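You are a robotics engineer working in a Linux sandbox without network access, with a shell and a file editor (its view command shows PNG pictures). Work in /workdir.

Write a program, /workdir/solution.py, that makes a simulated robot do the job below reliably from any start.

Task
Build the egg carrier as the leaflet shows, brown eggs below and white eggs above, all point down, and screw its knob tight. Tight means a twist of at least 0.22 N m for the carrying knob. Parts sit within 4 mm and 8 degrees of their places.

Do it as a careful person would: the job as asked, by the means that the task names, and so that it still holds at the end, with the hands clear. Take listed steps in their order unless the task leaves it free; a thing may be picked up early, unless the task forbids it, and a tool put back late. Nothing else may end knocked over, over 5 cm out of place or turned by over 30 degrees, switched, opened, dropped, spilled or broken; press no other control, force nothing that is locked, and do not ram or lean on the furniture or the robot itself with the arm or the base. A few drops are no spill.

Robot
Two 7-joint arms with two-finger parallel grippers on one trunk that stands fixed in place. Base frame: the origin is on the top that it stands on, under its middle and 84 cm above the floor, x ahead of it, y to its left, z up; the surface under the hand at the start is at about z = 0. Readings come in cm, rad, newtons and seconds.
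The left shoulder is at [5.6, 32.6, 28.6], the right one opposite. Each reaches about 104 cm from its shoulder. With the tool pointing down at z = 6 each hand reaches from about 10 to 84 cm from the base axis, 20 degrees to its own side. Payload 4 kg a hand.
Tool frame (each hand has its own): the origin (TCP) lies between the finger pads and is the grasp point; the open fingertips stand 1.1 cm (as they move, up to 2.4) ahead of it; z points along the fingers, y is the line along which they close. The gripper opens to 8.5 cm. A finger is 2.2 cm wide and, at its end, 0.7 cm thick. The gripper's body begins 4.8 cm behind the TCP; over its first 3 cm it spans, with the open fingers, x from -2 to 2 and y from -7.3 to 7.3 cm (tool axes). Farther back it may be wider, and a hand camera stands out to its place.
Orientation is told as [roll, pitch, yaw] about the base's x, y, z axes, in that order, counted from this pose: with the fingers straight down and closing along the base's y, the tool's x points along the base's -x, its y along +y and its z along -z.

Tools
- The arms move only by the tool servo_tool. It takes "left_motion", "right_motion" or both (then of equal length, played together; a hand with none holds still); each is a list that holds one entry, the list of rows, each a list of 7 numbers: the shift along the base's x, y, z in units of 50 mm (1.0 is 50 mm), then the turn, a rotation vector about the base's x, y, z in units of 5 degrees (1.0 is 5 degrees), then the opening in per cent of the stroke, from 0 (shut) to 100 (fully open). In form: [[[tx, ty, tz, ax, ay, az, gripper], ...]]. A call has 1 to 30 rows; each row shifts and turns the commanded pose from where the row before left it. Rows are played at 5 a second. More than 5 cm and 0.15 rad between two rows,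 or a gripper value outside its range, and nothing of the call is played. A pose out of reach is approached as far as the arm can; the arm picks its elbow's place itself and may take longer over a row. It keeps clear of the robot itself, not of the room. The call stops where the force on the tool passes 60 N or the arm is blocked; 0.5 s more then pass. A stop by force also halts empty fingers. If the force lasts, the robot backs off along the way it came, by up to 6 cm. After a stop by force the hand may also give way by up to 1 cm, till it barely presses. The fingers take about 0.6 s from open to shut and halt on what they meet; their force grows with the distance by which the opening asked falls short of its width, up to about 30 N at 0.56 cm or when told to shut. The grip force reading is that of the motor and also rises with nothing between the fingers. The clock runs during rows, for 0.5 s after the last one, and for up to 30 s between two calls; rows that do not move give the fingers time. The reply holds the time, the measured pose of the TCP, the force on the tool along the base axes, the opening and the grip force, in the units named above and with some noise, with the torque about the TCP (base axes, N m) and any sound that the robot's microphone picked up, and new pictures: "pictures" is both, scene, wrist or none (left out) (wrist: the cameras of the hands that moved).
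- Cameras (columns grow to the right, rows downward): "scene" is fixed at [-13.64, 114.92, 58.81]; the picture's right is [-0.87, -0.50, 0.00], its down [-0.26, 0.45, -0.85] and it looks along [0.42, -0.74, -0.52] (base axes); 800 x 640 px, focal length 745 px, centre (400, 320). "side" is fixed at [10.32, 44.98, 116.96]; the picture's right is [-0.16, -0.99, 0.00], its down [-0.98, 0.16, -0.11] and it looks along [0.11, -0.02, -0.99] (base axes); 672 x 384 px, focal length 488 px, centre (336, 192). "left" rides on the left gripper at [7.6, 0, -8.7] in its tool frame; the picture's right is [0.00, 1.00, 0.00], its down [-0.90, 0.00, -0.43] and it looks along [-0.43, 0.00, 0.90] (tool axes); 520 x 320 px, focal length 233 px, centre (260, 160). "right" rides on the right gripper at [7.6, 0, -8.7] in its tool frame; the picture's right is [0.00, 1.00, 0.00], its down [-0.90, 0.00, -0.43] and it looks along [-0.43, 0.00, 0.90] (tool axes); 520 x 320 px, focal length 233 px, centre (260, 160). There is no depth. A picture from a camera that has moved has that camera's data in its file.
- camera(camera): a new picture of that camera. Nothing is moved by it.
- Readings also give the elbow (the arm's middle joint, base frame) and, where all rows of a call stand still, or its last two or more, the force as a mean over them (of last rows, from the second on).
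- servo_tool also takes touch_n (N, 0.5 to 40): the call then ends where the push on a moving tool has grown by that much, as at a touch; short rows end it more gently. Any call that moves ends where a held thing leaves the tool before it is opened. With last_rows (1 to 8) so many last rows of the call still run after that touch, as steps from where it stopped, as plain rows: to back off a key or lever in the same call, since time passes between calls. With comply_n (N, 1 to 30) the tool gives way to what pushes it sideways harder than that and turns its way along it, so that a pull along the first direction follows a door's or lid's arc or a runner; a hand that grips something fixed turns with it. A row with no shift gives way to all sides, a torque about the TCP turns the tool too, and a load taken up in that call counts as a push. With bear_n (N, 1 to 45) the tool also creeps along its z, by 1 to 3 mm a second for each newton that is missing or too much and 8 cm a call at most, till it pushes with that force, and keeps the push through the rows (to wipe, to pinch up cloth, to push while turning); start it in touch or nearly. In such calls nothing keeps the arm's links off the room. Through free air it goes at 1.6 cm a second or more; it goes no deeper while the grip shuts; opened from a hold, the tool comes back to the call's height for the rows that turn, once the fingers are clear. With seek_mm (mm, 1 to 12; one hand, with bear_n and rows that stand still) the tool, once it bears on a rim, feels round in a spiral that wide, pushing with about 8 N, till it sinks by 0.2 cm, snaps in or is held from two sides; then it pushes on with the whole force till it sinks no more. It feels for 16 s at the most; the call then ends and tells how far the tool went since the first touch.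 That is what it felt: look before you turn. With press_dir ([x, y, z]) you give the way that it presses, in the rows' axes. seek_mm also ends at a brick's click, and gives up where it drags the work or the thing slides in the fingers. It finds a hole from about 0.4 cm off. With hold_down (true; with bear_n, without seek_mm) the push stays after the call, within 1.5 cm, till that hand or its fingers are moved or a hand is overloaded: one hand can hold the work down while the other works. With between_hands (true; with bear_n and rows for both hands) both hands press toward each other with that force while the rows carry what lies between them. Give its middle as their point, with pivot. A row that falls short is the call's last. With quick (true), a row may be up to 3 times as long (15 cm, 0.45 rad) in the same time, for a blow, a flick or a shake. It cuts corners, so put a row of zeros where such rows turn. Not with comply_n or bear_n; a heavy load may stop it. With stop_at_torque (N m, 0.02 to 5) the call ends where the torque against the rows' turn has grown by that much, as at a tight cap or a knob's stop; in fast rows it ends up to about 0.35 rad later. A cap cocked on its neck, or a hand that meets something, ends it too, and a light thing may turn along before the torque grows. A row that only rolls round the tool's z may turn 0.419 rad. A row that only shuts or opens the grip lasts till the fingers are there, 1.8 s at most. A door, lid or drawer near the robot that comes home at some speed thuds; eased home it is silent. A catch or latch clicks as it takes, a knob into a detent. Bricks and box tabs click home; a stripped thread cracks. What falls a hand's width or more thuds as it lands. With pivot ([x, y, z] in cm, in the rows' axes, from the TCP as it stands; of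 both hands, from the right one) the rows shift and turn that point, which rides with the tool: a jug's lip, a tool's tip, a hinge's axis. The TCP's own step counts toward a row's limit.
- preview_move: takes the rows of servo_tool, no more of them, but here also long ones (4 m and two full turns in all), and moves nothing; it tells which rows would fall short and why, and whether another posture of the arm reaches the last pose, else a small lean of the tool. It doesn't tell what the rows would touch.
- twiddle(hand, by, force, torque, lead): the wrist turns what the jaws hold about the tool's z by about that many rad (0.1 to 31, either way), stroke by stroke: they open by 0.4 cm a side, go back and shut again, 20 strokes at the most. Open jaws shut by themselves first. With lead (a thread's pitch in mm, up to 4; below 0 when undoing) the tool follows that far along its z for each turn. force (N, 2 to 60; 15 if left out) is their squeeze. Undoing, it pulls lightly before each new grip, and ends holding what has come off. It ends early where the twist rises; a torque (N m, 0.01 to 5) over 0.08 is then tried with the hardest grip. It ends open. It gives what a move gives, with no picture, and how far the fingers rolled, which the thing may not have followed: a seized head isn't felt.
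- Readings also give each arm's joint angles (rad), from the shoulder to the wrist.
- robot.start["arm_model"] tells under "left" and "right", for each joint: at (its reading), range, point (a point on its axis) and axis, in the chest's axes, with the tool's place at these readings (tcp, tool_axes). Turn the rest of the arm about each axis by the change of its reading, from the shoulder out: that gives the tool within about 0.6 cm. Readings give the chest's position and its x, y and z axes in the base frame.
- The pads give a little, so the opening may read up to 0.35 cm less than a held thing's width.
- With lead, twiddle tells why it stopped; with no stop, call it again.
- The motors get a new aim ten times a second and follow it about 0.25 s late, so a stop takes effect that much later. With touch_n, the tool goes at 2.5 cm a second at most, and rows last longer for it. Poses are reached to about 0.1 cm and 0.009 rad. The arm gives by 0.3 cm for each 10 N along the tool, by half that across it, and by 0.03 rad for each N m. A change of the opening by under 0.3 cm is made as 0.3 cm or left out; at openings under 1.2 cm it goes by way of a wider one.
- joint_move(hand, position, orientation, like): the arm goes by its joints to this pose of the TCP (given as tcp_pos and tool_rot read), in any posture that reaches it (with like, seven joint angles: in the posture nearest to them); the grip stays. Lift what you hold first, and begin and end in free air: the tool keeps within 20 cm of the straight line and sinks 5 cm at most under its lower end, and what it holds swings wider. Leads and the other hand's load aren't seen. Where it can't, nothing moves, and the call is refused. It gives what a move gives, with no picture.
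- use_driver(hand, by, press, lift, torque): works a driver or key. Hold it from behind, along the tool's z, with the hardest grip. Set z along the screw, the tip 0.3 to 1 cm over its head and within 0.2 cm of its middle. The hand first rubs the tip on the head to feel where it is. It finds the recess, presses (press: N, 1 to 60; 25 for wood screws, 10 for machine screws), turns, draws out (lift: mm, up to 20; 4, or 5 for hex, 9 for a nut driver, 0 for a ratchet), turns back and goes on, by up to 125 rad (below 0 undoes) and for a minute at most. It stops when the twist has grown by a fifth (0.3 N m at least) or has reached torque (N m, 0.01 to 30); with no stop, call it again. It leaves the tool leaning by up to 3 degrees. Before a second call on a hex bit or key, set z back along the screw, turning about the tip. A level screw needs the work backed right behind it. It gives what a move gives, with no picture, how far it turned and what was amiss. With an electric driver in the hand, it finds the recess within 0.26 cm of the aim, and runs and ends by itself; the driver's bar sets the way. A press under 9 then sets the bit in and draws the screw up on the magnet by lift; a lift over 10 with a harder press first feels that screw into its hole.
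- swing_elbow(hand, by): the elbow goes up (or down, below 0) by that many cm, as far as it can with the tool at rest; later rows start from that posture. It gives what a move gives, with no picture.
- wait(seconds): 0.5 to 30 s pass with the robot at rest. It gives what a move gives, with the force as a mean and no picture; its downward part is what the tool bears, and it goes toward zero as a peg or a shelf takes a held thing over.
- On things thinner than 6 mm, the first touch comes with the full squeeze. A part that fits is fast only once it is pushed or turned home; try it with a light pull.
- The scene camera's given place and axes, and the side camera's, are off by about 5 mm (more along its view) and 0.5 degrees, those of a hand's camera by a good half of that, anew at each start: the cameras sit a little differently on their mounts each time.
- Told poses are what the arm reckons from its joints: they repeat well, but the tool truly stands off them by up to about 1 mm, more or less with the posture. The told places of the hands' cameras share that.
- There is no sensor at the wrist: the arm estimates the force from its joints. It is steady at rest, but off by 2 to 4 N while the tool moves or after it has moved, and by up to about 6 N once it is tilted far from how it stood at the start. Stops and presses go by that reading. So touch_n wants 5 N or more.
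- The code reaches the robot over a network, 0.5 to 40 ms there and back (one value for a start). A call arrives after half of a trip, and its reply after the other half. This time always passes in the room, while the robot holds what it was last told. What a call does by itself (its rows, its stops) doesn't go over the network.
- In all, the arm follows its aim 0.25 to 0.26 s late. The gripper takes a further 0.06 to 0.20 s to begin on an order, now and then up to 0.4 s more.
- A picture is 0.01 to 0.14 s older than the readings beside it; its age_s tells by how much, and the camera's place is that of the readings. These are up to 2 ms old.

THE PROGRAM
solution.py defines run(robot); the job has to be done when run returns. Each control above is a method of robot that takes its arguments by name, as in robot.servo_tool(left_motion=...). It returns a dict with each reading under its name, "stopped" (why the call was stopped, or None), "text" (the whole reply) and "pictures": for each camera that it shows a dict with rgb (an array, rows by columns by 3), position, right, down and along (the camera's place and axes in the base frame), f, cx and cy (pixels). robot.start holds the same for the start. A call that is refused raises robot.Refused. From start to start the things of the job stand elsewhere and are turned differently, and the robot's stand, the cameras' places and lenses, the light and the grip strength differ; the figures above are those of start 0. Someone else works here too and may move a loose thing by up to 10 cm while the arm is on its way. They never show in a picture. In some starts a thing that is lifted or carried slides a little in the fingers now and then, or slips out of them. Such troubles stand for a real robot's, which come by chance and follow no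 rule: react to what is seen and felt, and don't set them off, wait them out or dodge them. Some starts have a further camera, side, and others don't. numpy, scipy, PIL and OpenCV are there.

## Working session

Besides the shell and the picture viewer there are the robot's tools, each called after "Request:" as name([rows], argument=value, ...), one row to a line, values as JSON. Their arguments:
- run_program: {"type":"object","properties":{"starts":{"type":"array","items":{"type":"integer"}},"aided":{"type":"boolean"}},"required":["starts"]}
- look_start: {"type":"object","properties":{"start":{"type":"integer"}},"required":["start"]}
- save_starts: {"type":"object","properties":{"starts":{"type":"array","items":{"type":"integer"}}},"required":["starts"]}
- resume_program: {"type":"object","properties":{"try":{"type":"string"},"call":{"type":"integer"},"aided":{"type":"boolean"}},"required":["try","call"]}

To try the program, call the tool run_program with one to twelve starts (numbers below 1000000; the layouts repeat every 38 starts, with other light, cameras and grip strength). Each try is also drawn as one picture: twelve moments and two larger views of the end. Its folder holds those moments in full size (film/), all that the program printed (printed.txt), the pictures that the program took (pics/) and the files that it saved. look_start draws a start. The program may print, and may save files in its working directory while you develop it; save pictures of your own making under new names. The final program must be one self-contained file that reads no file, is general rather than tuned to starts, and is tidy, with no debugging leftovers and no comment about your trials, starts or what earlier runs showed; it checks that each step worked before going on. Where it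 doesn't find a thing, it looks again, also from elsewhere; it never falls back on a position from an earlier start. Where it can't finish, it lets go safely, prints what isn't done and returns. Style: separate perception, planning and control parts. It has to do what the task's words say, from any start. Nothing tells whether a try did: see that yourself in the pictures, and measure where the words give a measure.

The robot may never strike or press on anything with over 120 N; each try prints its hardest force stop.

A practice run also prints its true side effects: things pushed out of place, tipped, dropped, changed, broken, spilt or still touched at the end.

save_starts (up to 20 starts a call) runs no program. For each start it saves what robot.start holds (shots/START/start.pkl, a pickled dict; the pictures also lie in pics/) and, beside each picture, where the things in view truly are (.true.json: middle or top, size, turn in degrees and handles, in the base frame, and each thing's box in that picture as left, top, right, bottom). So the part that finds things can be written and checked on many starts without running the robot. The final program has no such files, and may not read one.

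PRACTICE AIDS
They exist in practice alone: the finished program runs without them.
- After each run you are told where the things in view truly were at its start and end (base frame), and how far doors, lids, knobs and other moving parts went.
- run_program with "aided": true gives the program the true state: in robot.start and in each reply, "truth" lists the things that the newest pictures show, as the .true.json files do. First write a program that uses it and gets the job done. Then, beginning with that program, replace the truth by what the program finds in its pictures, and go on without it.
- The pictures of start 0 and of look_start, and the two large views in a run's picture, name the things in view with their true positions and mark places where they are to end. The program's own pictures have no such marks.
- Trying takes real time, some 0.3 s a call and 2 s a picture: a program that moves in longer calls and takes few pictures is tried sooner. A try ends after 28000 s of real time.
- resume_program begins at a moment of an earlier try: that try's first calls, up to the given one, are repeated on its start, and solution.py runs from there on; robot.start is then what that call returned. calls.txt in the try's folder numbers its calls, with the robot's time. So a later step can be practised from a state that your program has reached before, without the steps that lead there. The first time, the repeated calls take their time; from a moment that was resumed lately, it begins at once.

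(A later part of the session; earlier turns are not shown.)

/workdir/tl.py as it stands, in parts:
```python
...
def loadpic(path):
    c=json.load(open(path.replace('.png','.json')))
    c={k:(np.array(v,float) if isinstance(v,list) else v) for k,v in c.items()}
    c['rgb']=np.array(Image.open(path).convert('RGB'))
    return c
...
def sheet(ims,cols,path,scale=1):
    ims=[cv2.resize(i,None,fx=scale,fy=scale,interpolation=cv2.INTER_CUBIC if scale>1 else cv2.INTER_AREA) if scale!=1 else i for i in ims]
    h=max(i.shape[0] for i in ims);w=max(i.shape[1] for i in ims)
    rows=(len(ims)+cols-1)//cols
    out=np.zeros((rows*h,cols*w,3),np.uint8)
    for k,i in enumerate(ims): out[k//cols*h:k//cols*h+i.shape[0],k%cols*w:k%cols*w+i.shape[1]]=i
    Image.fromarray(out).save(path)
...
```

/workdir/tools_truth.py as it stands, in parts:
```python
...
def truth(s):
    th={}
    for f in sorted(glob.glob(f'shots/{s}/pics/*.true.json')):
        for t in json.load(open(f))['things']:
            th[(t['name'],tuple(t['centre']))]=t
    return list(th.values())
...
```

```bash
cd /workdir && cat src/d2_find.py src/e1_space.py src/f_arm.py
```

```text
# =============================================================================
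# Perception: finding and measuring the parts
# =============================================================================

FREE_SPREAD = np.array([0.8, 0.8, 0.3, 0.3, 0.3, 0.3])
RESTING_SPREAD = np.array([0.6, 0.6, 0.02, 0.003, 0.003, 0.3])
FAR_REACHES, NEAR_REACHES = (0.9, 0.6, 0.4, 0.25, 0.15), (0.3, 0.15, 0.1)


def resting_turns(kind):
    """The orientations in which a kind of part may rest, as finely as the search needs them."""
    if kind in ("tray", "stand"):
        return [np.eye(3)]
    if SHAPES[kind].hole_ring:
        return list(spin(np.arange(0, 60, 12)))
    lying = spin(np.arange(0, 360 if kind == "knob" else 180, 22.5 if kind == "long spacer" else 30)) @ upright_to(X)
    return [np.eye(3), *lying] + [upright_to(-UP)] * (kind == "knob")


def likely_places(kind, views, room, spots, tolerance, count):
    """The parts, resting on some of the spots, whose outlines the views show best within the tolerance."""
    shape = SHAPES[kind]
    size = shape.radius * (1.0 if shape.radius < 3 else 0.4)
    middles = spots + (2 * shape.half_height if kind in ("tray", "stand") else min(size, shape.half_height)) * UP
    seen = np.array([view.sees(middles, room) for view in views])
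    hinted = kind == "tray" or np.array([view.hints(kind, middles, size) for view in views])
    keep = (seen & hinted).sum(0) > 0.5 * seen.sum(0)
    spots, seen, turns = spots[keep], seen[:, keep], resting_turns(kind)
    centres = np.array([spots + Part(kind, UP, R).drop() * UP for R in turns])
    total, points = np.zeros((2, len(turns), len(spots)))
    for view, rows in zip(views, seen):
        for k, R in enumerate(turns if rows.any() else ()):
            trace = view.traces(kind, centres[k, rows], R, 0.7 + 0.12 * shape.radius)
            blur = np.clip(tolerance * np.median(trace.scale), 1, 8)
            total[k, rows] += (view.agreement(kind, trace, blur) * trace.shown).sum(1)
            points[k, rows] += trace.shown.sum(1)
    score, found = total / (points + 10), []
    while len(found) < count and score.size and score.max() > 0.25:
        k, best = np.unravel_index(np.argmax(score), score.shape)
        found.append(Part(kind, centres[k, best], turns[k]))
        score[:, length(spots - spots[best]) < 0.7 * shape.radius + 0.5] = 0
    return found


def fit(part, spread, views, room, reaches):
    return adjust([part], [spread], views, [room], reaches)[0][0]


def misfit(part, views, room):
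    """From 0 to 1: how far the edges in the pictures lie off the part's outline."""
    traces = [(view, trace) for view in views for trace in [view.trace(part, room)] if len(trace.points)]
    if not traces:
        return 1.0
    miss, weight = np.hstack([view.edges(part.kind, trace, 2.5) for view, trace in traces])
    return 1 - np.mean(weight / (1 + (miss / 0.8) ** 2))


def settled(part, world):
    """The part in the resting pose next to its own, and how far it may be off that; None if none is near."""
    floor, axis = world.floor(part.p), part.axis
    if part.is_egg:
        seats = world.holes() + EGG_SEAT * UP
        seat = seats[np.argmin(length(seats - part.p))]
        if length(seat - part.p) < 1.0:
            spread = np.array([0.15, 0.15, 0.1, 0.3, 0.3, 0.3])
            return (Part(part.kind, seat), spread * (1, 1, 1, 0.05, 0.05, 1)) if part.lean < 10 else (part, spread)
    if part.lean < 10 or part.lean > 170:
        axis = UP * np.sign(axis[2])
    elif not part.is_egg:
        if abs(part.lean - 90) > 12:
            return None
        axis = unit(axis * (1, 1, 0))
    rested = Part(part.kind, part.p.copy(), upright_to(axis) @ upright_to(part.axis).T @ part.R)
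    rested.p[2] = floor + rested.drop()
    rolls = part.is_egg and abs(axis[2]) < 1
    return rested, np.array([0.6, 0.6, 0.08, 0.2, 0.2, 0.2]) if rolls else RESTING_SPREAD


def measure(part, views, room, world, reaches=FAR_REACHES):
    """The pose, near the given one, that fits the views best; a resting pose if it fits as well as any."""
    free = fit(part, FREE_SPREAD, views, room, reaches)
    if part.is_egg and free.lean > 25:
        reversed_egg = Part(part.kind, free.p + 0.4 * free.axis, free.R @ upright_to(-UP))
        ends = free, fit(reversed_egg, FREE_SPREAD, views, room, NEAR_REACHES)
        free = min(ends, key=lambda egg: misfit(egg, views, room))
    rest = settled(free, world)
    if rest is None:
        return free
    rested = fit(*rest, views, room, NEAR_REACHES)
    return rested if misfit(rested, views, room) < misfit(free, views, room) + 0.05 else free


def overlap(a, b):
    """How deep two parts reach into each other."""
    balls = a.balls()
    return -Obstacles(b.solids()).clearance(balls[None, :, :3], balls[:, 3])[0]


def detect(wanted, views, world, spots, least=0.55):
    """Finds parts in the views and adds them to the world; wanted tells how many of each kind."""
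    wanted, added = dict(wanted), []
    for group in (("plate", "lid"), ("brown egg", "white egg"), ("knob", "long spacer", "short spacer")):
        room, rated = world.room(), []
        free = spots[room.clearance(spots[:, None] + 1.3 * UP, np.zeros(1)) > 0.5]
        for kind in (kind for kind in group if wanted.get(kind)):
            places = free
            if kind.endswith("egg"):
                places = np.vstack([free, world.holes() + (EGG_SEAT - SHAPES[kind].half_height) * UP])
            for guess in likely_places(kind, views, room, places, 0.45 if SHAPES[kind].hole_ring else 0.25, wanted[kind] + 3):
                part = measure(guess, views, room, world)
                rated.append((support(part, views, room), part))
        for _, part in sorted(rated, key=lambda item: -item[0]):
            apart = all(overlap(part, other) < 0.5 for other in world.loose + world.built)
            if wanted[part.kind] and apart and support(part, views, world.room()) > least:
                wanted[part.kind] -= 1
                world.loose.append(part)
                added.append(part)
    return added


def find_tray(view):
    """The egg tray, which is the largest orange thing in a picture of the counter, or None."""
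    orange = cv2.morphologyEx(view.colour("tray").astype(np.uint8), cv2.MORPH_OPEN, np.ones((5, 5), np.uint8))
    if orange.sum() < 500:
        return None
    ray = view.axes @ [*(np.median(np.argwhere(orange), 0)[::-1] - view.centre) / view.f, 1]
    middle = view.eye + ray * (MAT_TOP + TRAY_HALF[2] - view.eye[2]) / ray[2]
    x, y = np.meshgrid(*[np.arange(-11, 11, 0.7)] * 2)
    spots, room = middle + np.stack([x.ravel(), y.ravel(), np.full(x.size, -TRAY_HALF[2])], 1), Obstacles([])
    level = RESTING_SPREAD * (3, 3, 1, 1, 1, 0.01)
    trays = [fit(tray, level, [view], room, FAR_REACHES) for tray in likely_places("tray", [view], room, spots, 0.5, 2)]
    return max(trays, key=lambda tray: support(tray, [view], room), default=None)
# =============================================================================
# Planning: room to move
# =============================================================================

JOINT_COST = np.array([1.0, 1.0, 0.8, 0.8, 0.4, 0.5, 0.25])
JOINT_SWEEP = np.array([60.0, 70.0, 50.0, 55.0, 30.0, 32.0, 10.0])   # cm of motion per rad, at most


def joint_distance(a, b):
    return length((a - b) * JOINT_COST)


class Space:
    """The room that one arm has among a set of solids."""

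    def __init__(self, chain, solids):
        self.chain = chain
        self.room = Obstacles(solids)
        self.own = Obstacles(column(chain))

    def hand_gap(self, p, R, balls, limit=3.0):
        """Clearance of the balls that ride with the tool, at each of the poses."""
        centres = carried(balls, p, R)
        return np.minimum(self.room.clearance(centres, balls[:, 3], limit),
                          self.own.clearance(centres, balls[:, 3], limit))

    def arm_gap(self, q):
        """Clearance of the links from the room, and of the arm from itself, in each posture."""
        p, R, points, _ = self.chain.frames(q)
        centres, radii = self.chain.link_balls(points)
        hand = carried(HAND_ROUGH, p, R)
        upper = length(hand[:, :, None] - centres[:, None, :5]) - HAND_ROUGH[:, 3:] - radii[:5]
        return np.min([self.room.clearance(centres, radii), self.own.clearance(centres[:, 7:], radii[7:]),
                       upper.min((1, 2))], 0)

    def gap(self, q, balls):
        p, R, _, _ = self.chain.frames(q)
        return np.minimum(self.hand_gap(p, R, balls), self.arm_gap(q))

    def follow(self, q, poses):
        """Plays tool poses from the postures q as the servo would.  Returns the last postures
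        and, for each, the least room for the links and the least slack of the joints."""
        gap, slack = self.arm_gap(q), self.chain.slack(q)
        for p, R in poses:
            q, miss = self.chain.track(q, p, R)
            gap = np.minimum(gap, self.arm_gap(q))
            slack = np.minimum(slack, np.where(miss < 0.05, self.chain.slack(q), -1.0))
        return q, gap, slack


class Router:
    """Finds a way between two postures that is made of a few straight joint motions."""

    def __init__(self, space, balls, start, goal, margin):
        self.space, self.balls, self.margin = space, balls, margin
        self.ends = np.array([start, goal])
        self.end_gaps = space.gap(self.ends, balls) - 0.15
        self.rng = np.random.default_rng(0)

    def way(self, tries):
        """The postures to go through after the start, or None.  Grows a tree from each end."""
        start, goal = self.ends
        if self._advance(start, goal) is goal:
            return [goal]
        trees = [[(start,)], [(goal,)]]
        for n, aim in enumerate(self._aims(tries)):
            side = n % 2
            reached = self._grow(trees[side], aim, 1.2)
            met = reached and self._grow(trees[1 - side], reached[-1], np.inf)
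            if met and met[-1] is reached[-1]:
                way = list(reached + met[-2::-1])
                return self._straighten(way[::-1] if side else way)[1:]
        return None

    def _free(self, q):
        eased = self.end_gaps + 0.12 * (np.abs(q[:, None] - self.ends) @ JOINT_SWEEP)
        return self.space.gap(q, self.balls) >= np.minimum(eased.min(1), self.margin)

    def _advance(self, a, b):
        """How far the arm gets from a toward b: b itself, a posture on the way, or None."""
        q = np.linspace(a, b, 3 + int(np.abs(b - a) @ JOINT_SWEEP / 3.5))
        for first in range(1, len(q), 24):
            free = self._free(q[first:first + 24])
            if not free.all():
                last = int(0.8 * (first + np.argmin(free) - 1))
                return q[last] if last > 1 else None
        return b

    def _grow(self, tree, aim, stride):
        far = joint_distance(np.array([branch[-1] for branch in tree]), aim)
        branch = tree[np.argmin(far)]
        if far.min() > stride:
            aim = branch[-1] + (aim - branch[-1]) * stride / far.min()
        end = self._advance(branch[-1], aim)
        if end is not None:
            tree.append(branch + (end,))
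            return tree[-1]
        return None

    def _aims(self, n):
        """Postures to grow toward: the ends with the hand drawn back, then ones round the direct way."""
        chain, rng, (start, goal) = self.space.chain, self.rng, self.ends
        q = np.tile(self.ends, (n // 2, 1))
        p, R, _, _ = chain.frames(q)
        back = rng.uniform(3, 18, (n, 1)) * UP - rng.uniform(0, 8, (n, 1)) * R[:, :, 2] - rng.uniform(0, 9, (n, 1)) * X
        drawn = chain.track(q, p + back + rng.normal(0, 2, (n, 3)), R, steps=4)[0]
        between = start + (goal - start) * rng.uniform(-0.1, 1.1, (n, 1))
        between += rng.normal(0, 1, (n, 7)) * np.minimum(0.25 + 0.006 * np.arange(n), 1.3)[:, None]
        aims = np.where((rng.random(n) < 0.1 + 0.9 ** np.arange(n))[:, None], drawn, between)
        return np.clip(aims, chain.low + 0.1, chain.high - 0.1)

    def _straighten(self, way):
        def passable(*stops):
            return all(self._advance(a, b) is b for a, b in zip(stops, stops[1:]))

        for share in (0.6, 0.5, 0.3, 0.0):
            i = 0
            while i < len(way) - 2:
                far = next((j for j in range(len(way) - 1, i + 1, -1) if passable(way[i], way[j])), i + 1)
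                way, i = way[:i + 1] + way[far:], i + 1
            for i in range(1, len(way) - 1 if share else 0):
                before, after = way[i - 1], way[i + 1]
                split = joint_distance(before, way[i]) / (joint_distance(before, way[i]) + joint_distance(way[i], after))
                pull = share * (before + split * (after - before) - way[i])
                for joints in (np.ones(7), np.arange(7) == 6, np.arange(7) >= 4, np.arange(7) % 2 == 0):
                    if passable(before, way[i] + pull * joints, after):
                        way[i] = way[i] + pull * joints
                        break
        return way


def route(space, balls, start, goal):
    """A way with a wide berth if there is one, else with a narrow one."""
    for margin, tries in ((2.2, 120), (1.0, 400)):
        way = Router(space, balls, start, goal, margin).way(tries)
        if way is not None:
            return way
    return None


def awkwardness(chain, q):
    """A cost for postures near a joint's end or with the upper arm or forearm wound far round."""
    wound = np.maximum(np.abs(q[:, 2]) - 1.5, 0) + np.maximum(np.abs(q[:, 4]) - 1.7, 0)
    return 1.5 * wound + 6 * np.maximum(0.3 - chain.slack(q), 0)


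def grid(*values):
    """All combinations of the values, as one flat array for each."""
    return [axis.ravel().astype(float) for axis in np.meshgrid(*values)]


def best_posture(space, now, p, R, costs, balls):
    """The cheapest free posture that reaches one of the poses, counting the way there; or None."""
    free = np.flatnonzero(space.hand_gap(p, R, balls) > 2.0)
    index, q = space.chain.postures(p[free], R[free], slack=0.12)
    if not len(q):
        return None
    gap = space.arm_gap(q)
    cost = costs[free][index] + joint_distance(q, now) + awkwardness(space.chain, q) + (3 - gap)
    return q[np.argmin(np.where(gap > 1.5, cost, np.inf))] if gap.max() > 1.5 else None


def plan_look(space, now, balls, room, targets, distance, earlier):
    """A posture in which the hand camera shows the targets, from other sides than the earlier views."""
    heading, tilt, far = grid(np.arange(0, 360, 30), (-45, -30, -15, 0, 15, 30, 45), (0.85, 1.0, 1.25))
    R = tool_axes(heading, tilt)
    eyes = targets.mean(0) - distance * far[:, None] * (R @ CAMERA_AXES @ unit([0, -0.15, 1]))
    sight = targets - eyes[:, None]
    x, y, z = np.moveaxis(sight @ R @ CAMERA_AXES, -1, 0)
    worth = np.where((np.abs(x) < z) & (y > -0.58 * z) & (y < np.where(np.abs(x) < 0.2 * z, 0.45, 0.1) * z), 1.0, 0.0)
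    worth *= np.minimum(1.25 * distance / length(sight), 1) * np.minimum(-unit(sight)[..., 2] / 0.6, 1)
    novelty = np.full(worth.shape, 1.3)
    for view in earlier:
        apart = angle(sight, targets - view.eye) / 50 + angle(R @ Y, view.axes[:, 0])[:, None] / 450
        novelty = np.where(view.sees(targets, room), np.minimum(novelty, np.minimum(apart, 1)), novelty)
    for eye, row in zip(eyes, worth):
        row[row > 0] *= ~room.hide(targets[row > 0], eye)
    gain = (worth * novelty).mean(1)
    useful = gain > 0.05
    return best_posture(space, now, (eyes - R @ CAMERA_AT)[useful], R[useful], -9 * gain[useful], balls)
# =============================================================================
# Control
# =============================================================================

class Arm:
    """One arm: its readings and its moves.  aim is the commanded pose of the tool, and held the
    part in the fingers, in the tool frame."""

    def __init__(self, robot, side):
        self.robot, self.side = robot, side
        self.chain = Chain(robot.start["arm_model"][side], np.array(robot.start["chest position"]))
        self.mount, self.held = np.zeros(6), None
        self._note(robot.start)
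        self.aim, self.asked = (self.p, self.R), self.width

    def _note(self, reply):
        side = self.side
        self.q, self.p = np.array(reply[f"{side}_joint angles"]), np.array(reply[f"{side}_tcp_pos"])
        self.R = Rotation.from_euler("xyz", reply[f"{side}_tool_rot"]).as_matrix() @ TOOL_DOWN
        self.width, self.force = reply[f"{side}_gripper_width"], np.array(reply[f"{side}_force"])
        self.stopped = reply.get("stopped")
        return reply

    def _arrive(self, reply, p, R):
        """Notes a move's reply and tells whether the tool got to the pose."""
        self._note(reply)
        there = not self.stopped and length(self.p - p) < 0.4 and length(turn_between(self.R, R)) < 0.04
        self.aim = (p, R) if there else (self.p, self.R)
        return there

    def body(self):
        """The balls of the hand and of what it holds."""
        balls = hand_body(self.width)
        return balls if self.held is None else np.vstack([balls, self.held.balls()])

    def solids(self):
        return arm_solids(self.chain, self.q)

    def picture(self):
        return self.robot.camera(camera=self.side)["pictures"][self.side]

    def play(self, poses, **options):
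        """Moves the tool through the poses, one a row.  Tells whether it got to the last."""
        for first in range(0, len(poses), 30):
            rows, (p, R) = [], self.aim
            for next_p, next_R in poses[first:first + 30]:
                step = np.hstack([(next_p - p) / 5, np.degrees(turn_between(R, next_R)) / 5])
                rows.append([*step.tolist(), float(np.clip(100 * self.asked / 8.5, 0, 100))])
                p, R = next_p, next_R
            if not self._arrive(self.robot.servo_tool(**{f"{self.side}_motion": [rows]}, **options), p, R):
                return False
        return True

    def line(self, p, R=None, step=2.0, **options):
        """Moves the tool straight to a pose, by at most step cm a row."""
        start, axes = self.aim
        twist = np.zeros(3) if R is None else turn_between(axes, R)
        rows = int(max(length(p - start) / step, length(twist) / 0.1)) + 1
        return self.play([(start + t * (p - start), turn(t * twist) @ axes)
                          for t in np.arange(1, rows + 1) / rows], **options)

    def shift(self, by, **options):
        return self.line(self.aim[0] + by, **options)

    def fingers(self, opening):
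        self.asked = opening
        self.play([self.aim])

    def swing(self, q, halvings=2):
        """Goes to a posture by the joints.  Where the robot refuses that, goes there in parts."""
        (p,), (R,), _, _ = self.chain.frames(q)
        try:
            reply = self.robot.joint_move(hand=self.side, position=p.tolist(), like=q.tolist(),
                                          orientation=Rotation.from_matrix(R @ TOOL_DOWN).as_euler("xyz").tolist())
        except self.robot.Refused:
            if halvings:
                return self.swing((self.q + q) / 2, halvings - 1) and self.swing(q, halvings - 1)
            way = np.linspace(self.q, q, 3 + int(np.abs(q - self.q) @ JOINT_SWEEP / 3 + np.abs(q - self.q).sum() / 0.12))
            return self.play(list(zip(*self.chain.frames(way[1:])[:2])))
        return self._arrive(reply, p, R)
```

```bash
cd /workdir && cat dev.py tl.py tools_truth.py mk.sh exp/survey.py exp/fake.py t1.py t3.py; cat exp/common.py exp/e5.py; ls runs; ls runs/013_start10/pics; cat runs/013_start10/printed.txt | head -30
```

```text
import os,sys,time,re
os.chdir('/workdir')
from tl import *
for _f in sorted(glob.glob('src/*.py')): exec(compile(open(_f).read(),_f,'exec'))
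np.set_printoptions(precision=2,suppress=True,linewidth=170)
def draw(view,rgb,parts,room=None,s=1.0,mask=False):
    im=cv2.resize(rgb,None,fx=s,fy=s,interpolation=cv2.INTER_CUBIC).copy()
    if mask:
        m=cv2.resize(np.isfinite(view.depth).astype(np.uint8),None,fx=s,fy=s)>0;im[m]=(im[m]*.7+[70,0,70]).astype(np.uint8)
    for p in parts:
        r=room or Obstacles([x for o in parts if o is not p for x in o.solids()])
        t=view.trace(p,r);a=view.agreement(p.kind,t)
        for (u,v),x in zip((t.pixels+.5)*s,a): cv2.circle(im,(int(u),int(v)),1 if s>1.4 else 0,(0,255,0) if x>.5 else (255,0,0),-1)
    return im
import json,glob,pickle,numpy as np,cv2
from PIL import Image
from tools_truth import *
def loadpic(path):
    c=json.load(open(path.replace('.png','.json')))
    c={k:(np.array(v,float) if isinstance(v,list) else v) for k,v in c.items()}
    c['rgb']=np.array(Image.open(path).convert('RGB'))
    return c
def ray(c,u,v):
    d=c['along']+c['right']*(u-c['cx'])/c['f']+c['down']*(v-c['cy'])/c['f']
    return d/np.linalg.norm(d)
def onz(c,u,v,z):
    d=ray(c,u,v); return c['position']+d*(z-c['position'][2])/d[2]
def proj(c,P):
    P=np.asarray(P,float)-c['position']
    w=P@c['along']
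    return np.stack([c['cx']+c['f']*(P@c['right'])/w,c['cy']+c['f']*(P@c['down'])/w],-1)
def tri(obs):
    A=np.zeros((3,3));b=np.zeros(3)
    for c,u,v in obs:
        d=ray(c,u,v);M=np.eye(3)-np.outer(d,d);A+=M;b+=M@c['position']
    return np.linalg.solve(A,b)
def topdown(c,z,x0,x1,y0,y1,s):
    xs=np.arange(x1,x0,-1/s);ys=np.arange(y1,y0,-1/s)
    X,Y=np.meshgrid(xs,ys,indexing='ij')
    uv=proj(c,np.stack([X,Y,X*0+z],-1)).astype(np.float32)-.5
    return cv2.remap(c['rgb'],uv[...,0],uv[...,1],cv2.INTER_LINEAR)
def sheet(ims,cols,path,scale=1):
    ims=[cv2.resize(i,None,fx=scale,fy=scale,interpolation=cv2.INTER_CUBIC if scale>1 else cv2.INTER_AREA) if scale!=1 else i for i in ims]
    h=max(i.shape[0] for i in ims);w=max(i.shape[1] for i in ims)
    rows=(len(ims)+cols-1)//cols
    out=np.zeros((rows*h,cols*w,3),np.uint8)
    for k,i in enumerate(ims): out[k//cols*h:k//cols*h+i.shape[0],k%cols*w:k%cols*w+i.shape[1]]=i
    Image.fromarray(out).save(path)
def offs(s):
    return min(t['centre'][1] for t in truth(s) if abs(t['centre'][2]-4.6)<.1 and t['tilt']<3)-64.8
def roomcam(s,name):
    c=dict(start(s)['pictures'][name]);c['position']=c['position']-np.array([0,offs(s),0]);return c
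import json,glob,pickle,numpy as np
def truth(s):
    th={}
    for f in sorted(glob.glob(f'shots/{s}/pics/*.true.json')):
        for t in json.load(open(f))['things']:
            th[(t['name'],tuple(t['centre']))]=t
    return list(th.values())
def start(s): return pickle.load(open(f'shots/{s}/start.pkl','rb'))
#!/bin/bash
# usage: mk.sh files... -> solution.py
out=/workdir/solution.py; : > $out
first=1
for f in "$@"; do [ $first = 1 ] || printf '\n\n' >> $out; first=0; cat $f >> $out; done
python -m py_compile $out
class Job:
    def __init__(self, robot):
        self.robot = robot
        self.left, self.right = Arm(robot, "left"), Arm(robot, "right")
        self.scene_mount, self.views = np.zeros(6), []

    def space(self, arm, layer):
        other = self.right if arm is self.left else self.left
        low = box(self.world.kitchen.origin + (-35, -70, -5), self.world.kitchen.origin + (45, 33, layer))
        return Space(arm.chain, self.world.solids() + CAMERA_MAST + other.solids() + [low])

    def travel(self, arm, q, layer):
        way = route(self.space(arm, layer), arm.body(), arm.q, q)
        ok = way is not None and all(arm.swing(stop) for stop in way)
        0 and print('travel', way and len(way), ok, arm.p, arm.q.round(2), arm.stopped)
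        return ok

    def look_at(self, targets, distance, layer):
        arm = self.left
        room = Obstacles(self.world.solids() + column(arm.chain) + CAMERA_MAST)
        q = plan_look(self.space(arm, layer), arm.q, arm.body(), room, targets, distance, self.views)
        if q is not None and self.travel(arm, q, layer):
            self.views.append(View(arm.picture(), arm.mount, column(arm.chain), arm.width))
        else: print('no look')

    def go(self):
        view = View(self.robot.start["pictures"]["scene"], self.scene_mount, self.left.solids())
        self.world = World(find_tray(view))
        arm = self.right
        heading, = grid(np.arange(0, 360, 30))
        R = tool_axes(heading, 0 * heading)
        q = best_posture(self.space(arm, 20), arm.q, np.tile(arm.chain.shoulder + (16, -22, 10), (len(R), 1)), R, 0 * heading, arm.body())
        self.travel(arm, q, 20)
        spots = self.world.spots(4.0) + 2 * UP
        along = spots[:, 1] - self.world.tray.p[1]
        for middle in (-4, -26, -50, -72, -72, -50, -26, -4):
            self.look_at(spots[np.abs(along - middle) < 15], 33, 20)
        r=self.robot.camera(camera='scene');print(list(r),list(r['pictures']['scene']))


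def run(robot):
    np.set_printoptions(precision=1, suppress=True)
    Job(robot).go()
import sys,os; sys.path.insert(0,'/workdir'); os.chdir('/workdir')
from tools_truth import start
import importlib, numpy as np, time
from scipy.spatial.transform import Rotation
import solution as S
class Fake:
    class Refused(Exception): pass
    def __init__(s,n):
        s.t=0;s.start=start(n);s.r=dict(s.start,text='',stopped=None);s.ch={k:S.Chain(s.start['arm_model'][k],np.array([0,0,28.6])) for k in ('left','right')}
    def put(s,side,q):
        p,R,_,_=s.ch[side].frames(q);s.r=dict(s.r);s.r[side+'_joint angles']=list(q);s.r[side+'_tcp_pos']=list(p[0]);s.r[side+'_tool_rot']=list(Rotation.from_matrix(R[0]@S.TOOL_DOWN).as_euler('xyz'));return s.r
    def joint_move(s,hand,position,orientation,like):
        s.t+=1+2.3*np.abs(np.array(like)-s.r[hand+'_joint angles']).max();return s.put(hand,np.array(like))
    def servo_tool(s,left_motion=None,right_motion=None,**k):
        for side,m in (('left',left_motion),('right',right_motion)):
            if m:
                q=np.array([s.r[side+'_joint angles']]);p,R,_,_=s.ch[side].frames(q)
                for r in np.array(m[0]):
                    p=p+r[:3]*5;R=S.turn(np.radians(r[3:6]*5))@R;q,miss=s.ch[side].track(q,p,R)
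                s.put(side,q[0])
        return s.r
    def camera(s,camera):
        if camera=='scene': return dict(pictures=s.start['pictures'])
        p,R,_,_=s.ch[camera].frames(np.array(s.r[camera+'_joint angles']));A=R[0]@S.CAMERA_AXES
        return dict(pictures={camera:dict(s.start['pictures'][camera],position=p[0]+R[0]@S.CAMERA_AT,right=A[:,0],down=A[:,1],along=A[:,2])})
    def wait(s,**k): return s.r
    def twiddle(s,**k): return s.r
for n in sys.argv[1:]:
    t=time.time();f=Fake(int(n));S.run(f);print('start',n,'cpu',round(time.time()-t,1),'sim',round(f.t))
from dev import *
mk=lambda k,*p,R=np.eye(3):Part(k,np.array(p,float),R)
parts=[mk('tray',33,70.8,2.4),mk('stand',27,51.5,2),mk('plate',38.5,16.5,2.5,R=spin(-90)),mk('plate',26.5,-6.7,2.5,R=spin(63)),mk('lid',31.87,37.24,2.5,R=spin(-90)),mk('knob',23.7,13.06,3.2),mk('long spacer',36.3,58.5,3.5),mk('long spacer',27.27,22.62,3.5),mk('white egg',46.4,51.1,4.2),mk('white egg',37.8,50.8,4.2),mk('short spacer',15.6,43.9,1,R=upright_to(X))]
parts+=[mk('brown egg' if x<33 else 'white egg',x,y,4.6) for x in (24,30,36,42) for y in (64.8,70.8,76.8) if (x,y) not in ((24,70.8),(36,70.8),(42,64.8))]
pics=[loadpic(f'runs/004_start0/pics/{k:03d}_left.png') for k in (0,5,9,15,18,21,25,29)]+[loadpic(f'runs/003_start0/pics/{k:03d}_left.png') for k in (25,29,31,36)]
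m=np.zeros(6);t=time.time();views=[View(p,m,opening=8.5) for p in pics];print(time.time()-t)
rooms=[Obstacles([x for o in parts if o is not p for x in o.solids()]) for p in parts]
sp=[np.array([.5,.5,.02,.002,.002,.2])]*len(parts);t=time.time()
new,sd=adjust(parts,sp,views,rooms,(.8,.6,.4,.25,.15,.15),[m]);print(time.time()-t,m.round(4).tolist())
for a,b,r,s in zip(parts,new,rooms,sd): print(a.kind,b.p-a.p,np.degrees(turn_between(a.R,b.R)),np.round(support(b,views,r),2),s[:2])
ims=[draw(v,p['rgb'],new,s=1.5) for v,p in zip(views,pics)]
fs=sorted(glob.glob('runs/009_start0/pics/*left.png'))
ims=[ims[1],ims[8]]+[draw(View(loadpic(f),m,opening=o),loadpic(f)['rgb'],[],s=1.5,mask=True) for f,o in ((fs[1],8.5),(fs[3],2.),(fs[17],4.28),(fs[14],3.))]
sheet(ims,2,'view/a.png')
from dev import *
ims=[]
for s in (0,5,6,7,8,4):
    st=start(s);v=View(st['pictures']['scene'],np.zeros(6));rgb=st['pictures']['scene']['rgb'].copy()
    rgb[v.colour('tray')]=(rgb[v.colour('tray')]*.5+[0,0,120]).astype(np.uint8)
    tr=Part('tray',np.array([33,70.8+offs(s),2.4]))
    ims.append(draw(v,rgb,[tr],s=1.5)[360:,:800])
sheet(ims,2,'view/a.png',.9)
np.set_printoptions(precision=3,suppress=True,linewidth=170)
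def rpy(r): return Rotation.from_euler('xyz',r).as_matrix()@TOOL_DOWN
def to_rpy(R): return Rotation.from_matrix(R@TOOL_DOWN).as_euler('xyz')
class H:
    def __init__(s,robot,side):
        s.robot=robot;s.side=side;s.r=robot.start;s.grip=100.
        s.chain=Chain(ARM[side],np.array([0,0,28.6]));s.sync()
    def sync(s): s.p,s.R=s.pose()
    @property
    def q(s): return np.array(s.r[s.side+'_joint angles'])
    def pose(s): return np.array(s.r[s.side+'_tcp_pos']),rpy(s.r[s.side+'_tool_rot'])
    def say(s,tag):
        r=s.r;d=s.side;a,B=s.pose()
        print(f"{tag:10s} t={r['time_s']:.1f} p={a} err={a-s.p} {turn_between(s.R,B)} F={r[d+'_force']} T={r[d+'_torque']} w={r[d+'_gripper_width']} g={r[d+'_gripper_force']} stop={r['stopped']}")
        ex=[l for l in r['text'].split('\n') if not l.startswith(('left_','right_','time_s','chest')) and 'joints allow' not in l and l.strip()]
        if ex: print('      ',' | '.join(ex)[:420])
    def jm(s,q):
        p,R,_,_=s.chain.frames(q);q0=s.q;t0=s.r['time_s'];p0=s.pose()[0]
        try:
            s.r=s.robot.joint_move(hand=s.side,position=p[0].tolist(),orientation=to_rpy(R[0]).tolist(),like=[float(x) for x in q])
            s.p,s.R=p[0],R[0];s.say('jm');print('     JM',round(s.r['time_s']-t0,1),(q-q0).round(2).tolist(),round(length(p[0]-p0),1),'dq',np.abs(s.q-q).max().round(2))
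            return True
        except s.robot.Refused as e:
            print('REFUSED',e,q0,q);return False
    def rows(s,p,R,step=2.,tr=.1):
        dp=np.array(p,float)-s.p;w=turn_between(s.R,R)
        n=max(1,int(np.ceil(max(length(dp)/step,length(w)/tr))))
        s.p=np.array(p,float);s.R=R
        return [list(dp/5/n)+list(np.degrees(w)/5/n)+[s.grip] for _ in range(n)]
    def play(s,rows,tag='',**k):
        for i in range(0,len(rows),30):
            s.r=s.robot.servo_tool(**{s.side+'_motion':[[[float(x) for x in r] for r in rows[i:i+30]]]},**k)
            s.say(tag)
            if s.r['stopped']: s.sync();break
        return s.r
    def go(s,p,R=None,step=2.,tr=.1,tag='go',**k):
        return s.play(s.rows(p,s.R if R is None else R,step,tr),tag,**k)
    def fingers(s,cm,n=2):
        s.grip=float(np.clip(cm/8.5*100,0,100));s.play([[0]*6+[s.grip]]*n,'grip %.2f'%cm)
    def shot(s,name=None):
        name=name or s.side
        r=s.robot.camera(camera=name);s.truth=r.get('truth');return r['pictures'][name]
    def best(s,space,poses,balls,n=3):
        """poses: list of candidates, each a list of (p,R); returns (index,q at first pose)"""
        P=np.array([[w[0] for w in c] for c in poses]);R=np.array([[w[1] for w in c] for c in poses])
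        hg=np.min([space.hand_gap(P[:,i],R[:,i],balls) for i in range(P.shape[1])],0)
        idx,q=s.chain.postures(P[:,0],R[:,0])
        _,gap,slack=space.follow(q,[(P[idx,i],R[idx,i]) for i in range(1,P.shape[1])])
        sc=np.minimum(hg[idx],1)*3+np.minimum(gap,2.5)+np.minimum(slack,.3)*10-.4*joint_distance(q,s.q)-100*((gap<.5)|(slack<.12))
        k=np.argmax(sc);print('best',idx[k],'hand',hg[idx[k]].round(2),'arm',gap[k].round(2),'slack',slack[k].round(2),q[k])
        return idx[k],q[k]
    def travel(s,space,q,balls):
        way=route(space,balls,s.q,q);print('route',len(way))
        for w in way:
            if not s.jm(w):
                a=s.q
                for t in (.33,.67,1): s.jm(a+(w-a)*t)
def show_truth(tr,names=None):
    for t in tr or []:
        if names is None or any(n in t['name'] for n in names): print('   truth',t['name'],t['centre'],'yaw',t.get('yaw'),'tilt',t.get('tilt'))
def grip_poses(part,tilt,headings,h,depth,dx,width):
    """tool poses (world) for a part; pad point (dx,0,tip-depth) on part point (0,0,h)"""
    R=part.R@tool_axes(np.asarray(headings,float),np.full(len(headings),float(tilt)))
    return part.at([0,0,h])-R@np.array([dx,0,finger_tip(width)-depth]),R
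class W:
    def __init__(s,robot,origin=(27,51.5)):
        s.K=Kitchen(origin);s.parts=[];s.L=H(robot,'left');s.R=H(robot,'right')
        s.stand=Part('stand',np.array([*origin,2.]));s.tray=Part('tray',np.array([33,origin[1]+19.3,2.4]))
    def space(s,h,skip=()):
        o=s.R if h is s.L else s.L
        return Space(h.chain,s.K.solids()+CAMERA_MAST+arm_solids(o.chain,o.q)+[x for p in s.parts+[s.stand,s.tray] if p not in skip for x in p.solids()])
    def pick(s,h,part,tilt,hh,depth,dx,width,extra,close,headings=np.arange(0,360,15),up=7):
        P,R=grip_poses(part,tilt,headings,hh,depth,dx,width)
        k,q=h.best(s.space(h,[part]),[[(p+z*UP,r) for z in (up,up/2,1,0)] for p,r in zip(P,R)],hand_body(width+extra))
        print('heading',headings[k])
        h.travel(s.space(h),q,hand_body(8.5));h.shot()
        h.fingers(width+extra,1);h.go(P[k]+1*UP,R[k]);h.go(P[k],R[k],step=.5)
        h.shot('scene');mine=[t for t in (h.truth or []) if part.kind.split()[-1] in t['name']]
        if mine and part.kind not in ('knob','lid') and min(length(np.array(t['centre'])-part.p) for t in mine)>.5:
            t=min(mine,key=lambda t:length(np.array(t['centre'])-part.p)+100*any(length(np.array(t['centre'])-o.p)<.5 for o in s.parts));print('MOVED',t)
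            h.go(P[k]+up*UP);part.p=np.array(t['centre'])
            return s.pick(h,part,tilt,hh,depth,dx,width,extra,close,headings,up)
        for c in close: h.fingers(c,2)
        h.shot();s.G=part.seen_from(P[k],R[k]);s.parts.remove(part);s.width=width
        h.go(P[k]+up*UP,step=1.5);h.shot()
    def bring(s,h,target,ups,headings,extra=.6):
        G=s.G
        R=target.R@spin(np.asarray(headings,float))@G.R.T;P=target.p-R@G.p
        k,q=h.best(s.space(h),[[(p+z*UP,r) for z in ups] for p,r in zip(P,R)],hand_body(s.width+extra))
        print('heading',headings[k])
        h.travel(s.space(h),q,np.vstack([hand_body(s.width),G.balls()]));h.shot()
        return P[k],R[k]
def start0(robot):
    w=W(robot)
    for x in (24,30,36,42):
        for y in (64.8,70.8,76.8):
            if (x,y) not in ((24,70.8),(36,70.8),(42,64.8)): w.parts.append(Part('brown egg' if x<33 else 'white egg',np.array([x,y,4.6])))
    mk=lambda k,*p:Part(k,np.array(p,float))
    w.parts+=[mk('white egg',46.4,51.1,4.2),mk('white egg',37.8,50.8,4.2),mk('brown egg',9.3,72.6,2.3)]
    w.n=dict(short=Part('short spacer',np.array([15.6,43.9,1.]),upright_to(unit([1,-.03,0]))),plate=Part('plate',np.array([38.5,16.5,2.5]),spin(-90)),plate2=Part('plate',np.array([26.5,-6.7,2.5]),spin(63)),
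      long=mk('long spacer',36.3,58.5,3.5),long2=mk('long spacer',*LONG2,3.5),lid=Part('lid',np.array([*LID,2.5]),spin(-90)),knob=mk('knob',*KNOB,3.2))
    w.parts+=w.n.values()
    return w
LONG2=(27.27,22.62);LID=(31.87,37.24);KNOB=(23.7,13.06)
def thread(w,h,kind,z,R0=np.eye(3),headings=np.arange(0,360,15)):
    t=Part(kind,np.array([27,51.5,z]),R0);half=t.shape.height/2
    top=21+half-z
    P,R=w.bring(h,t,[top+2,top-2,top/2,top/4,0],headings)
    h.go(P+(top+.5)*UP,R,step=.7);h.shot()
    h.go(P+(top-1.)*UP,step=.25,touch_n=6,tag='enter')
    if h.r['stopped']:
        h.play([[0]*6+[h.grip]]*2,'seek',bear_n=8,seek_mm=4,press_dir=[0,0,-1]);h.sync();P=np.r_[h.p[:2],P[2]]
    h.go(P+.6*UP,step=.8,tag='down',comply_n=3)
    h.go(h.p-1*UP,step=.15,touch_n=6,tag='seat');h.shot()
    h.fingers(w.width+.8)
    h.go(h.p+2*UP,step=1);h.go(P+(top+3)*UP);h.shot();h.shot('scene');show_truth(h.truth,['spacer','plate'])
    w.parts.append(t)
def eggs(w):
    L=w.L
    w.pick(L,w.n['long'],38,.6,0,.5,2.,1.2,[0],headings=np.arange(0,360,15))
    thread(w,L,'long spacer',4.7)
    w.pick(L,w.n['plate'],38,-.2,0,.5,2.2,1.5,[0],headings=np.arange(0,360,15))
    thread(w,L,'plate',7.9,spin(-90),np.arange(0,360,60))
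    plate=w.parts[-1]
    for egg,hole,lean,dz in ((w.parts[2],3,0,-.6),(w.parts[0],2,8,0),(w.parts[2+1],1,20,0),(w.parts[1],4,12,.4)):
        print('egg',egg.p,'lean',lean)
        w.pick(L,egg,10,.3,.9,0,4.28,.9,[3.9])
        t=Part(egg.kind,plate.holes()[hole]+1.2*UP,turn(np.radians(lean)*np.cross(UP,unit((plate.holes()[hole]-plate.p)*[1,1,0]))));print('to',t.p)
        P,R=w.bring(L,t,[7,3,1,0],np.arange(0,360,15))
        L.go(P+.8*UP,R,step=1.)
        L.go(P+dz*UP,step=.1,touch_n=5,tag='seat');L.shot();show_truth([x for x in L.truth or [] if x['centre'][2]>6])
        L.fingers(5.);L.go(P+7*UP);L.shot();show_truth([x for x in L.truth or [] if x['centre'][2]>6])
        w.parts.append(t)
def knob(w):
    L=w.L
    w.pick(L,w.n['knob'],0,.6,.7,0,3.55,1.5,[0],headings=np.arange(0,360,15))
    t=Part('knob',np.array([27,51.5,22.8]))
    P,R=w.bring(L,t,[3,0,-1.4],np.arange(0,360,15))
    L.go(P+.5*UP,R,step=.7);L.shot();L.shot('scene')
    L.go(P-2*UP,step=.15,touch_n=6,tag='enter');L.shot();L.shot('scene')
    if abs(w.L.robot.start['left_tcp_pos'][1]-77.77)>.02:
        for n in range(5):
            L.play([[0,0,0,0,0,-4.5,0]]*6,'roll',bear_n=5,stop_at_torque=.3);L.sync();L.shot()
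            L.fingers(4.5);L.play([[0,0,0,0,0,4.5,L.grip]]*6,'back');L.sync();L.fingers(0)
        L.go(L.p+.5*UP,step=.1,touch_n=8,tag='pull');L.shot('scene')
        return
    for by in (6.28,6.28,12.5,31,31):
        L.r=L.robot.twiddle(hand='left',by=by,force=20,torque=.3,lead=1.25);L.sync();L.say('twiddle');print(L.r['text'][-600:]);L.shot();L.shot('scene')
    L.go(L.p+4*UP);L.shot()
def run(robot):
    w=start0(robot);L,Rr=w.L,w.R
    k,q=Rr.best(w.space(Rr),[[(np.array([28,-36,30.]),tool_axes(0,0))]*2],hand_body(8.5));Rr.travel(w.space(Rr),q,hand_body(8.5))
    if abs(robot.start['pictures']['scene']['position'][0]+13.64)<.02: eggs(w)
    else: knob(w)
003_start0
004_start0
005_start0
006_start0
007_start0
008_start0
008_start4
008_start6
009_start0
009_start38
011_start38
011_start76
013_start10
000_left.json
000_left.png
000_right.json
000_right.png
000_scene.json
000_scene.png
000_side.json
000_side.png
008_left.json
008_left.png
013_left.json
013_left.png
015_left.json
015_left.png
018_left.json
018_left.png
021_left.json
021_left.png
024_left.json
024_left.png
026_left.json
026_left.png
031_left.json
031_left.png
032_scene.json
032_scene.png
['stopped', 'text', 'taken', 'pictures'] ['position', 'right', 'down', 'along', 'f', 'cx', 'cy', 'age_s', 'rgb']
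```

View /workdir/start0/pics/000_scene.png

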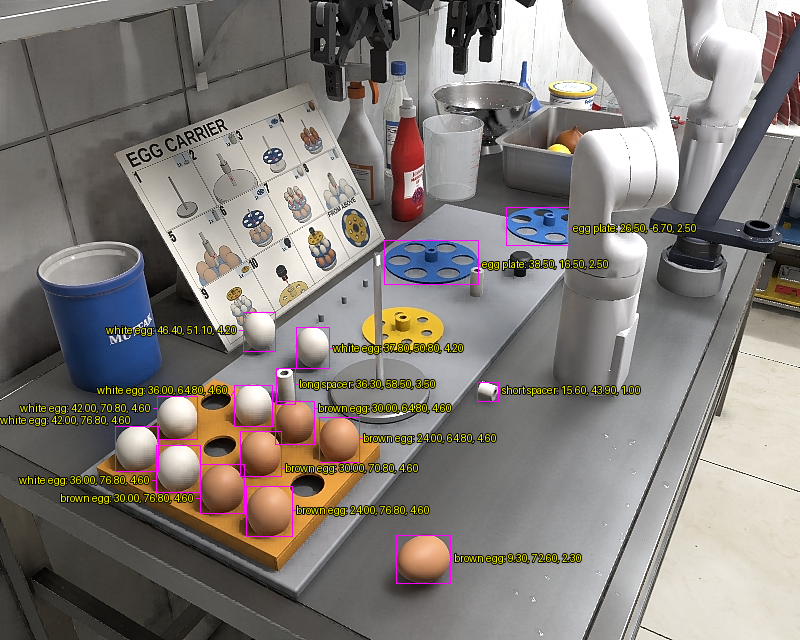

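```bash
cd /workdir && python -c "
from tl import *
fs=sorted(glob.glob('runs/013_start10/pics/*left.png'))[1:]
sheet([loadpic(f)['rgb'] for f in fs],2,'view/a.png',1.3)
for f in fs: c=loadpic(f);print(f,c['position'].round(1),c['along'].round(2))
for t in truth(10): print(t)
"; cat runs/013_start10/calls.txt | tail -5
```

```text
runs/013_start10/pics/008_left.png [30.3 68.4 38.1] [-0.   -0.65 -0.76]
runs/013_start10/pics/013_left.png [27.3  2.7 37.6] [-0.    0.65 -0.76]
runs/013_start10/pics/015_left.png [ 26.5 -12.   42.2] [-0.    0.43 -0.9 ]
runs/013_start10/pics/018_left.png [ 25.8 -22.7  35.4] [-0.    0.18 -0.98]
runs/013_start10/pics/021_left.png [14.9 -2.5 37.5] [ 0.33 -0.56 -0.76]
runs/013_start10/pics/024_left.png [32.4 10.6 42.2] [-0.22 -0.37 -0.9 ]
runs/013_start10/pics/026_left.png [27.3 26.1 43.9] [-0.   -0.18 -0.98]
runs/013_start10/pics/031_left.png [30.4 45.2 36.2] [-0.    0.18 -0.98]
{'name': 'short spacer', 'centre': [15.9, 16.7, 1.0], 'size': [2.0, 1.9, 2.0], 'yaw': -93.0, 'tilt': 90, 'foot_top_z': [-0.4, 2.3], 'box': [314, 240, 325, 252]}
{'name': 'egg plate', 'centre': [38.5, -3.5, 2.5], 'size': [15.6, 15.6, 2.2], 'yaw': -90.0, 'tilt': 0, 'foot_top_z': [1.4, 3.6], 'box': [394, 144, 461, 206]}
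{'name': 'brown egg', 'centre': [24.0, 56.8, 4.6], 'size': [4.3, 4.3, 5.7], 'yaw': -90.0, 'tilt': 0, 'foot_top_z': [1.8, 7.4], 'box': [153, 157, 167, 167]}
{'name': 'brown egg', 'centre': [24.0, 50.8, 4.6], 'size': [4.3, 4.3, 5.7], 'yaw': -90.0, 'tilt': 0, 'foot_top_z': [1.8, 7.4], 'box': [172, 163, 192, 182]}
{'name': 'brown egg', 'centre': [24.0, 44.8, 4.6], 'size': [4.3, 4.3, 5.7], 'yaw': -90.0, 'tilt': 0, 'foot_top_z': [1.8, 7.4], 'box': [197, 169, 217, 189]}
{'name': 'brown egg', 'centre': [30.0, 56.8, 4.6], 'size': [4.3, 4.3, 5.7], 'yaw': -90.0, 'tilt': 0, 'foot_top_z': [1.8, 7.4], 'box': [156, 134, 176, 154]}
{'name': 'brown egg', 'centre': [30.0, 50.8, 4.6], 'size': [4.3, 4.3, 5.7], 'yaw': -90.0, 'tilt': 0, 'foot_top_z': [1.8, 7.4], 'box': [181, 140, 201, 159]}
{'name': 'brown egg', 'centre': [28.3, 18.5, 4.2], 'size': [4.3, 4.3, 5.7], 'yaw': 72.0, 'tilt': 0, 'foot_top_z': [1.4, 7.1], 'box': [315, 178, 334, 198]}
{'name': 'long spacer', 'centre': [50.0, 20.2, 2.3], 'size': [2.0, 1.9, 4.2], 'yaw': -173.0, 'tilt': 48, 'foot_top_z': [0.1, 4.5], 'box': [335, 100, 346, 119]}
{'name': 'egg plate', 'centre': [26.8, -24.2, 2.5], 'size': [15.6, 15.6, 2.2], 'yaw': 88.0, 'tilt': 0, 'foot_top_z': [1.4, 3.6], 'box': [474, 209, 545, 278]}
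{'name': 'white egg', 'centre': [36.0, 56.8, 4.6], 'size': [4.3, 4.3, 5.7], 'yaw': -90.0, 'tilt': 0, 'foot_top_z': [1.8, 7.4], 'box': [165, 112, 185, 131]}
{'name': 'white egg', 'centre': [36.0, 50.8, 4.6], 'size': [4.3, 4.3, 5.7], 'yaw': -90.0, 'tilt': 0, 'foot_top_z': [1.8, 7.4], 'box': [190, 117, 209, 137]}
{'name': 'white egg', 'centre': [36.0, 44.8, 4.6], 'size': [4.3, 4.3, 5.7], 'yaw': -90.0, 'tilt': 0, 'foot_top_z': [1.8, 7.4], 'box': [214, 123, 233, 142]}
{'name': 'white egg', 'centre': [42.0, 56.8, 4.6], 'size': [4.3, 4.3, 5.7], 'yaw': -90.0, 'tilt': 0, 'foot_top_z': [1.8, 7.4], 'box': [174, 90, 193, 110]}
{'name': 'white egg', 'centre': [42.0, 50.8, 4.6], 'size': [4.3, 4.3, 5.7], 'yaw': -90.0, 'tilt': 0, 'foot_top_z': [1.8, 7.4], 'box': [198, 95, 217, 115]}
{'name': 'white egg', 'centre': [42.0, 44.8, 4.6], 'size': [4.3, 4.3, 5.7], 'yaw': -90.0, 'tilt': 0, 'foot_top_z': [1.8, 7.4], 'box': [222, 101, 241, 120]}
20 51.8 s camera
21 57.6 s joint_move
22 65.5 s joint_move
23 65.5 s camera
24 65.5 s camera
```

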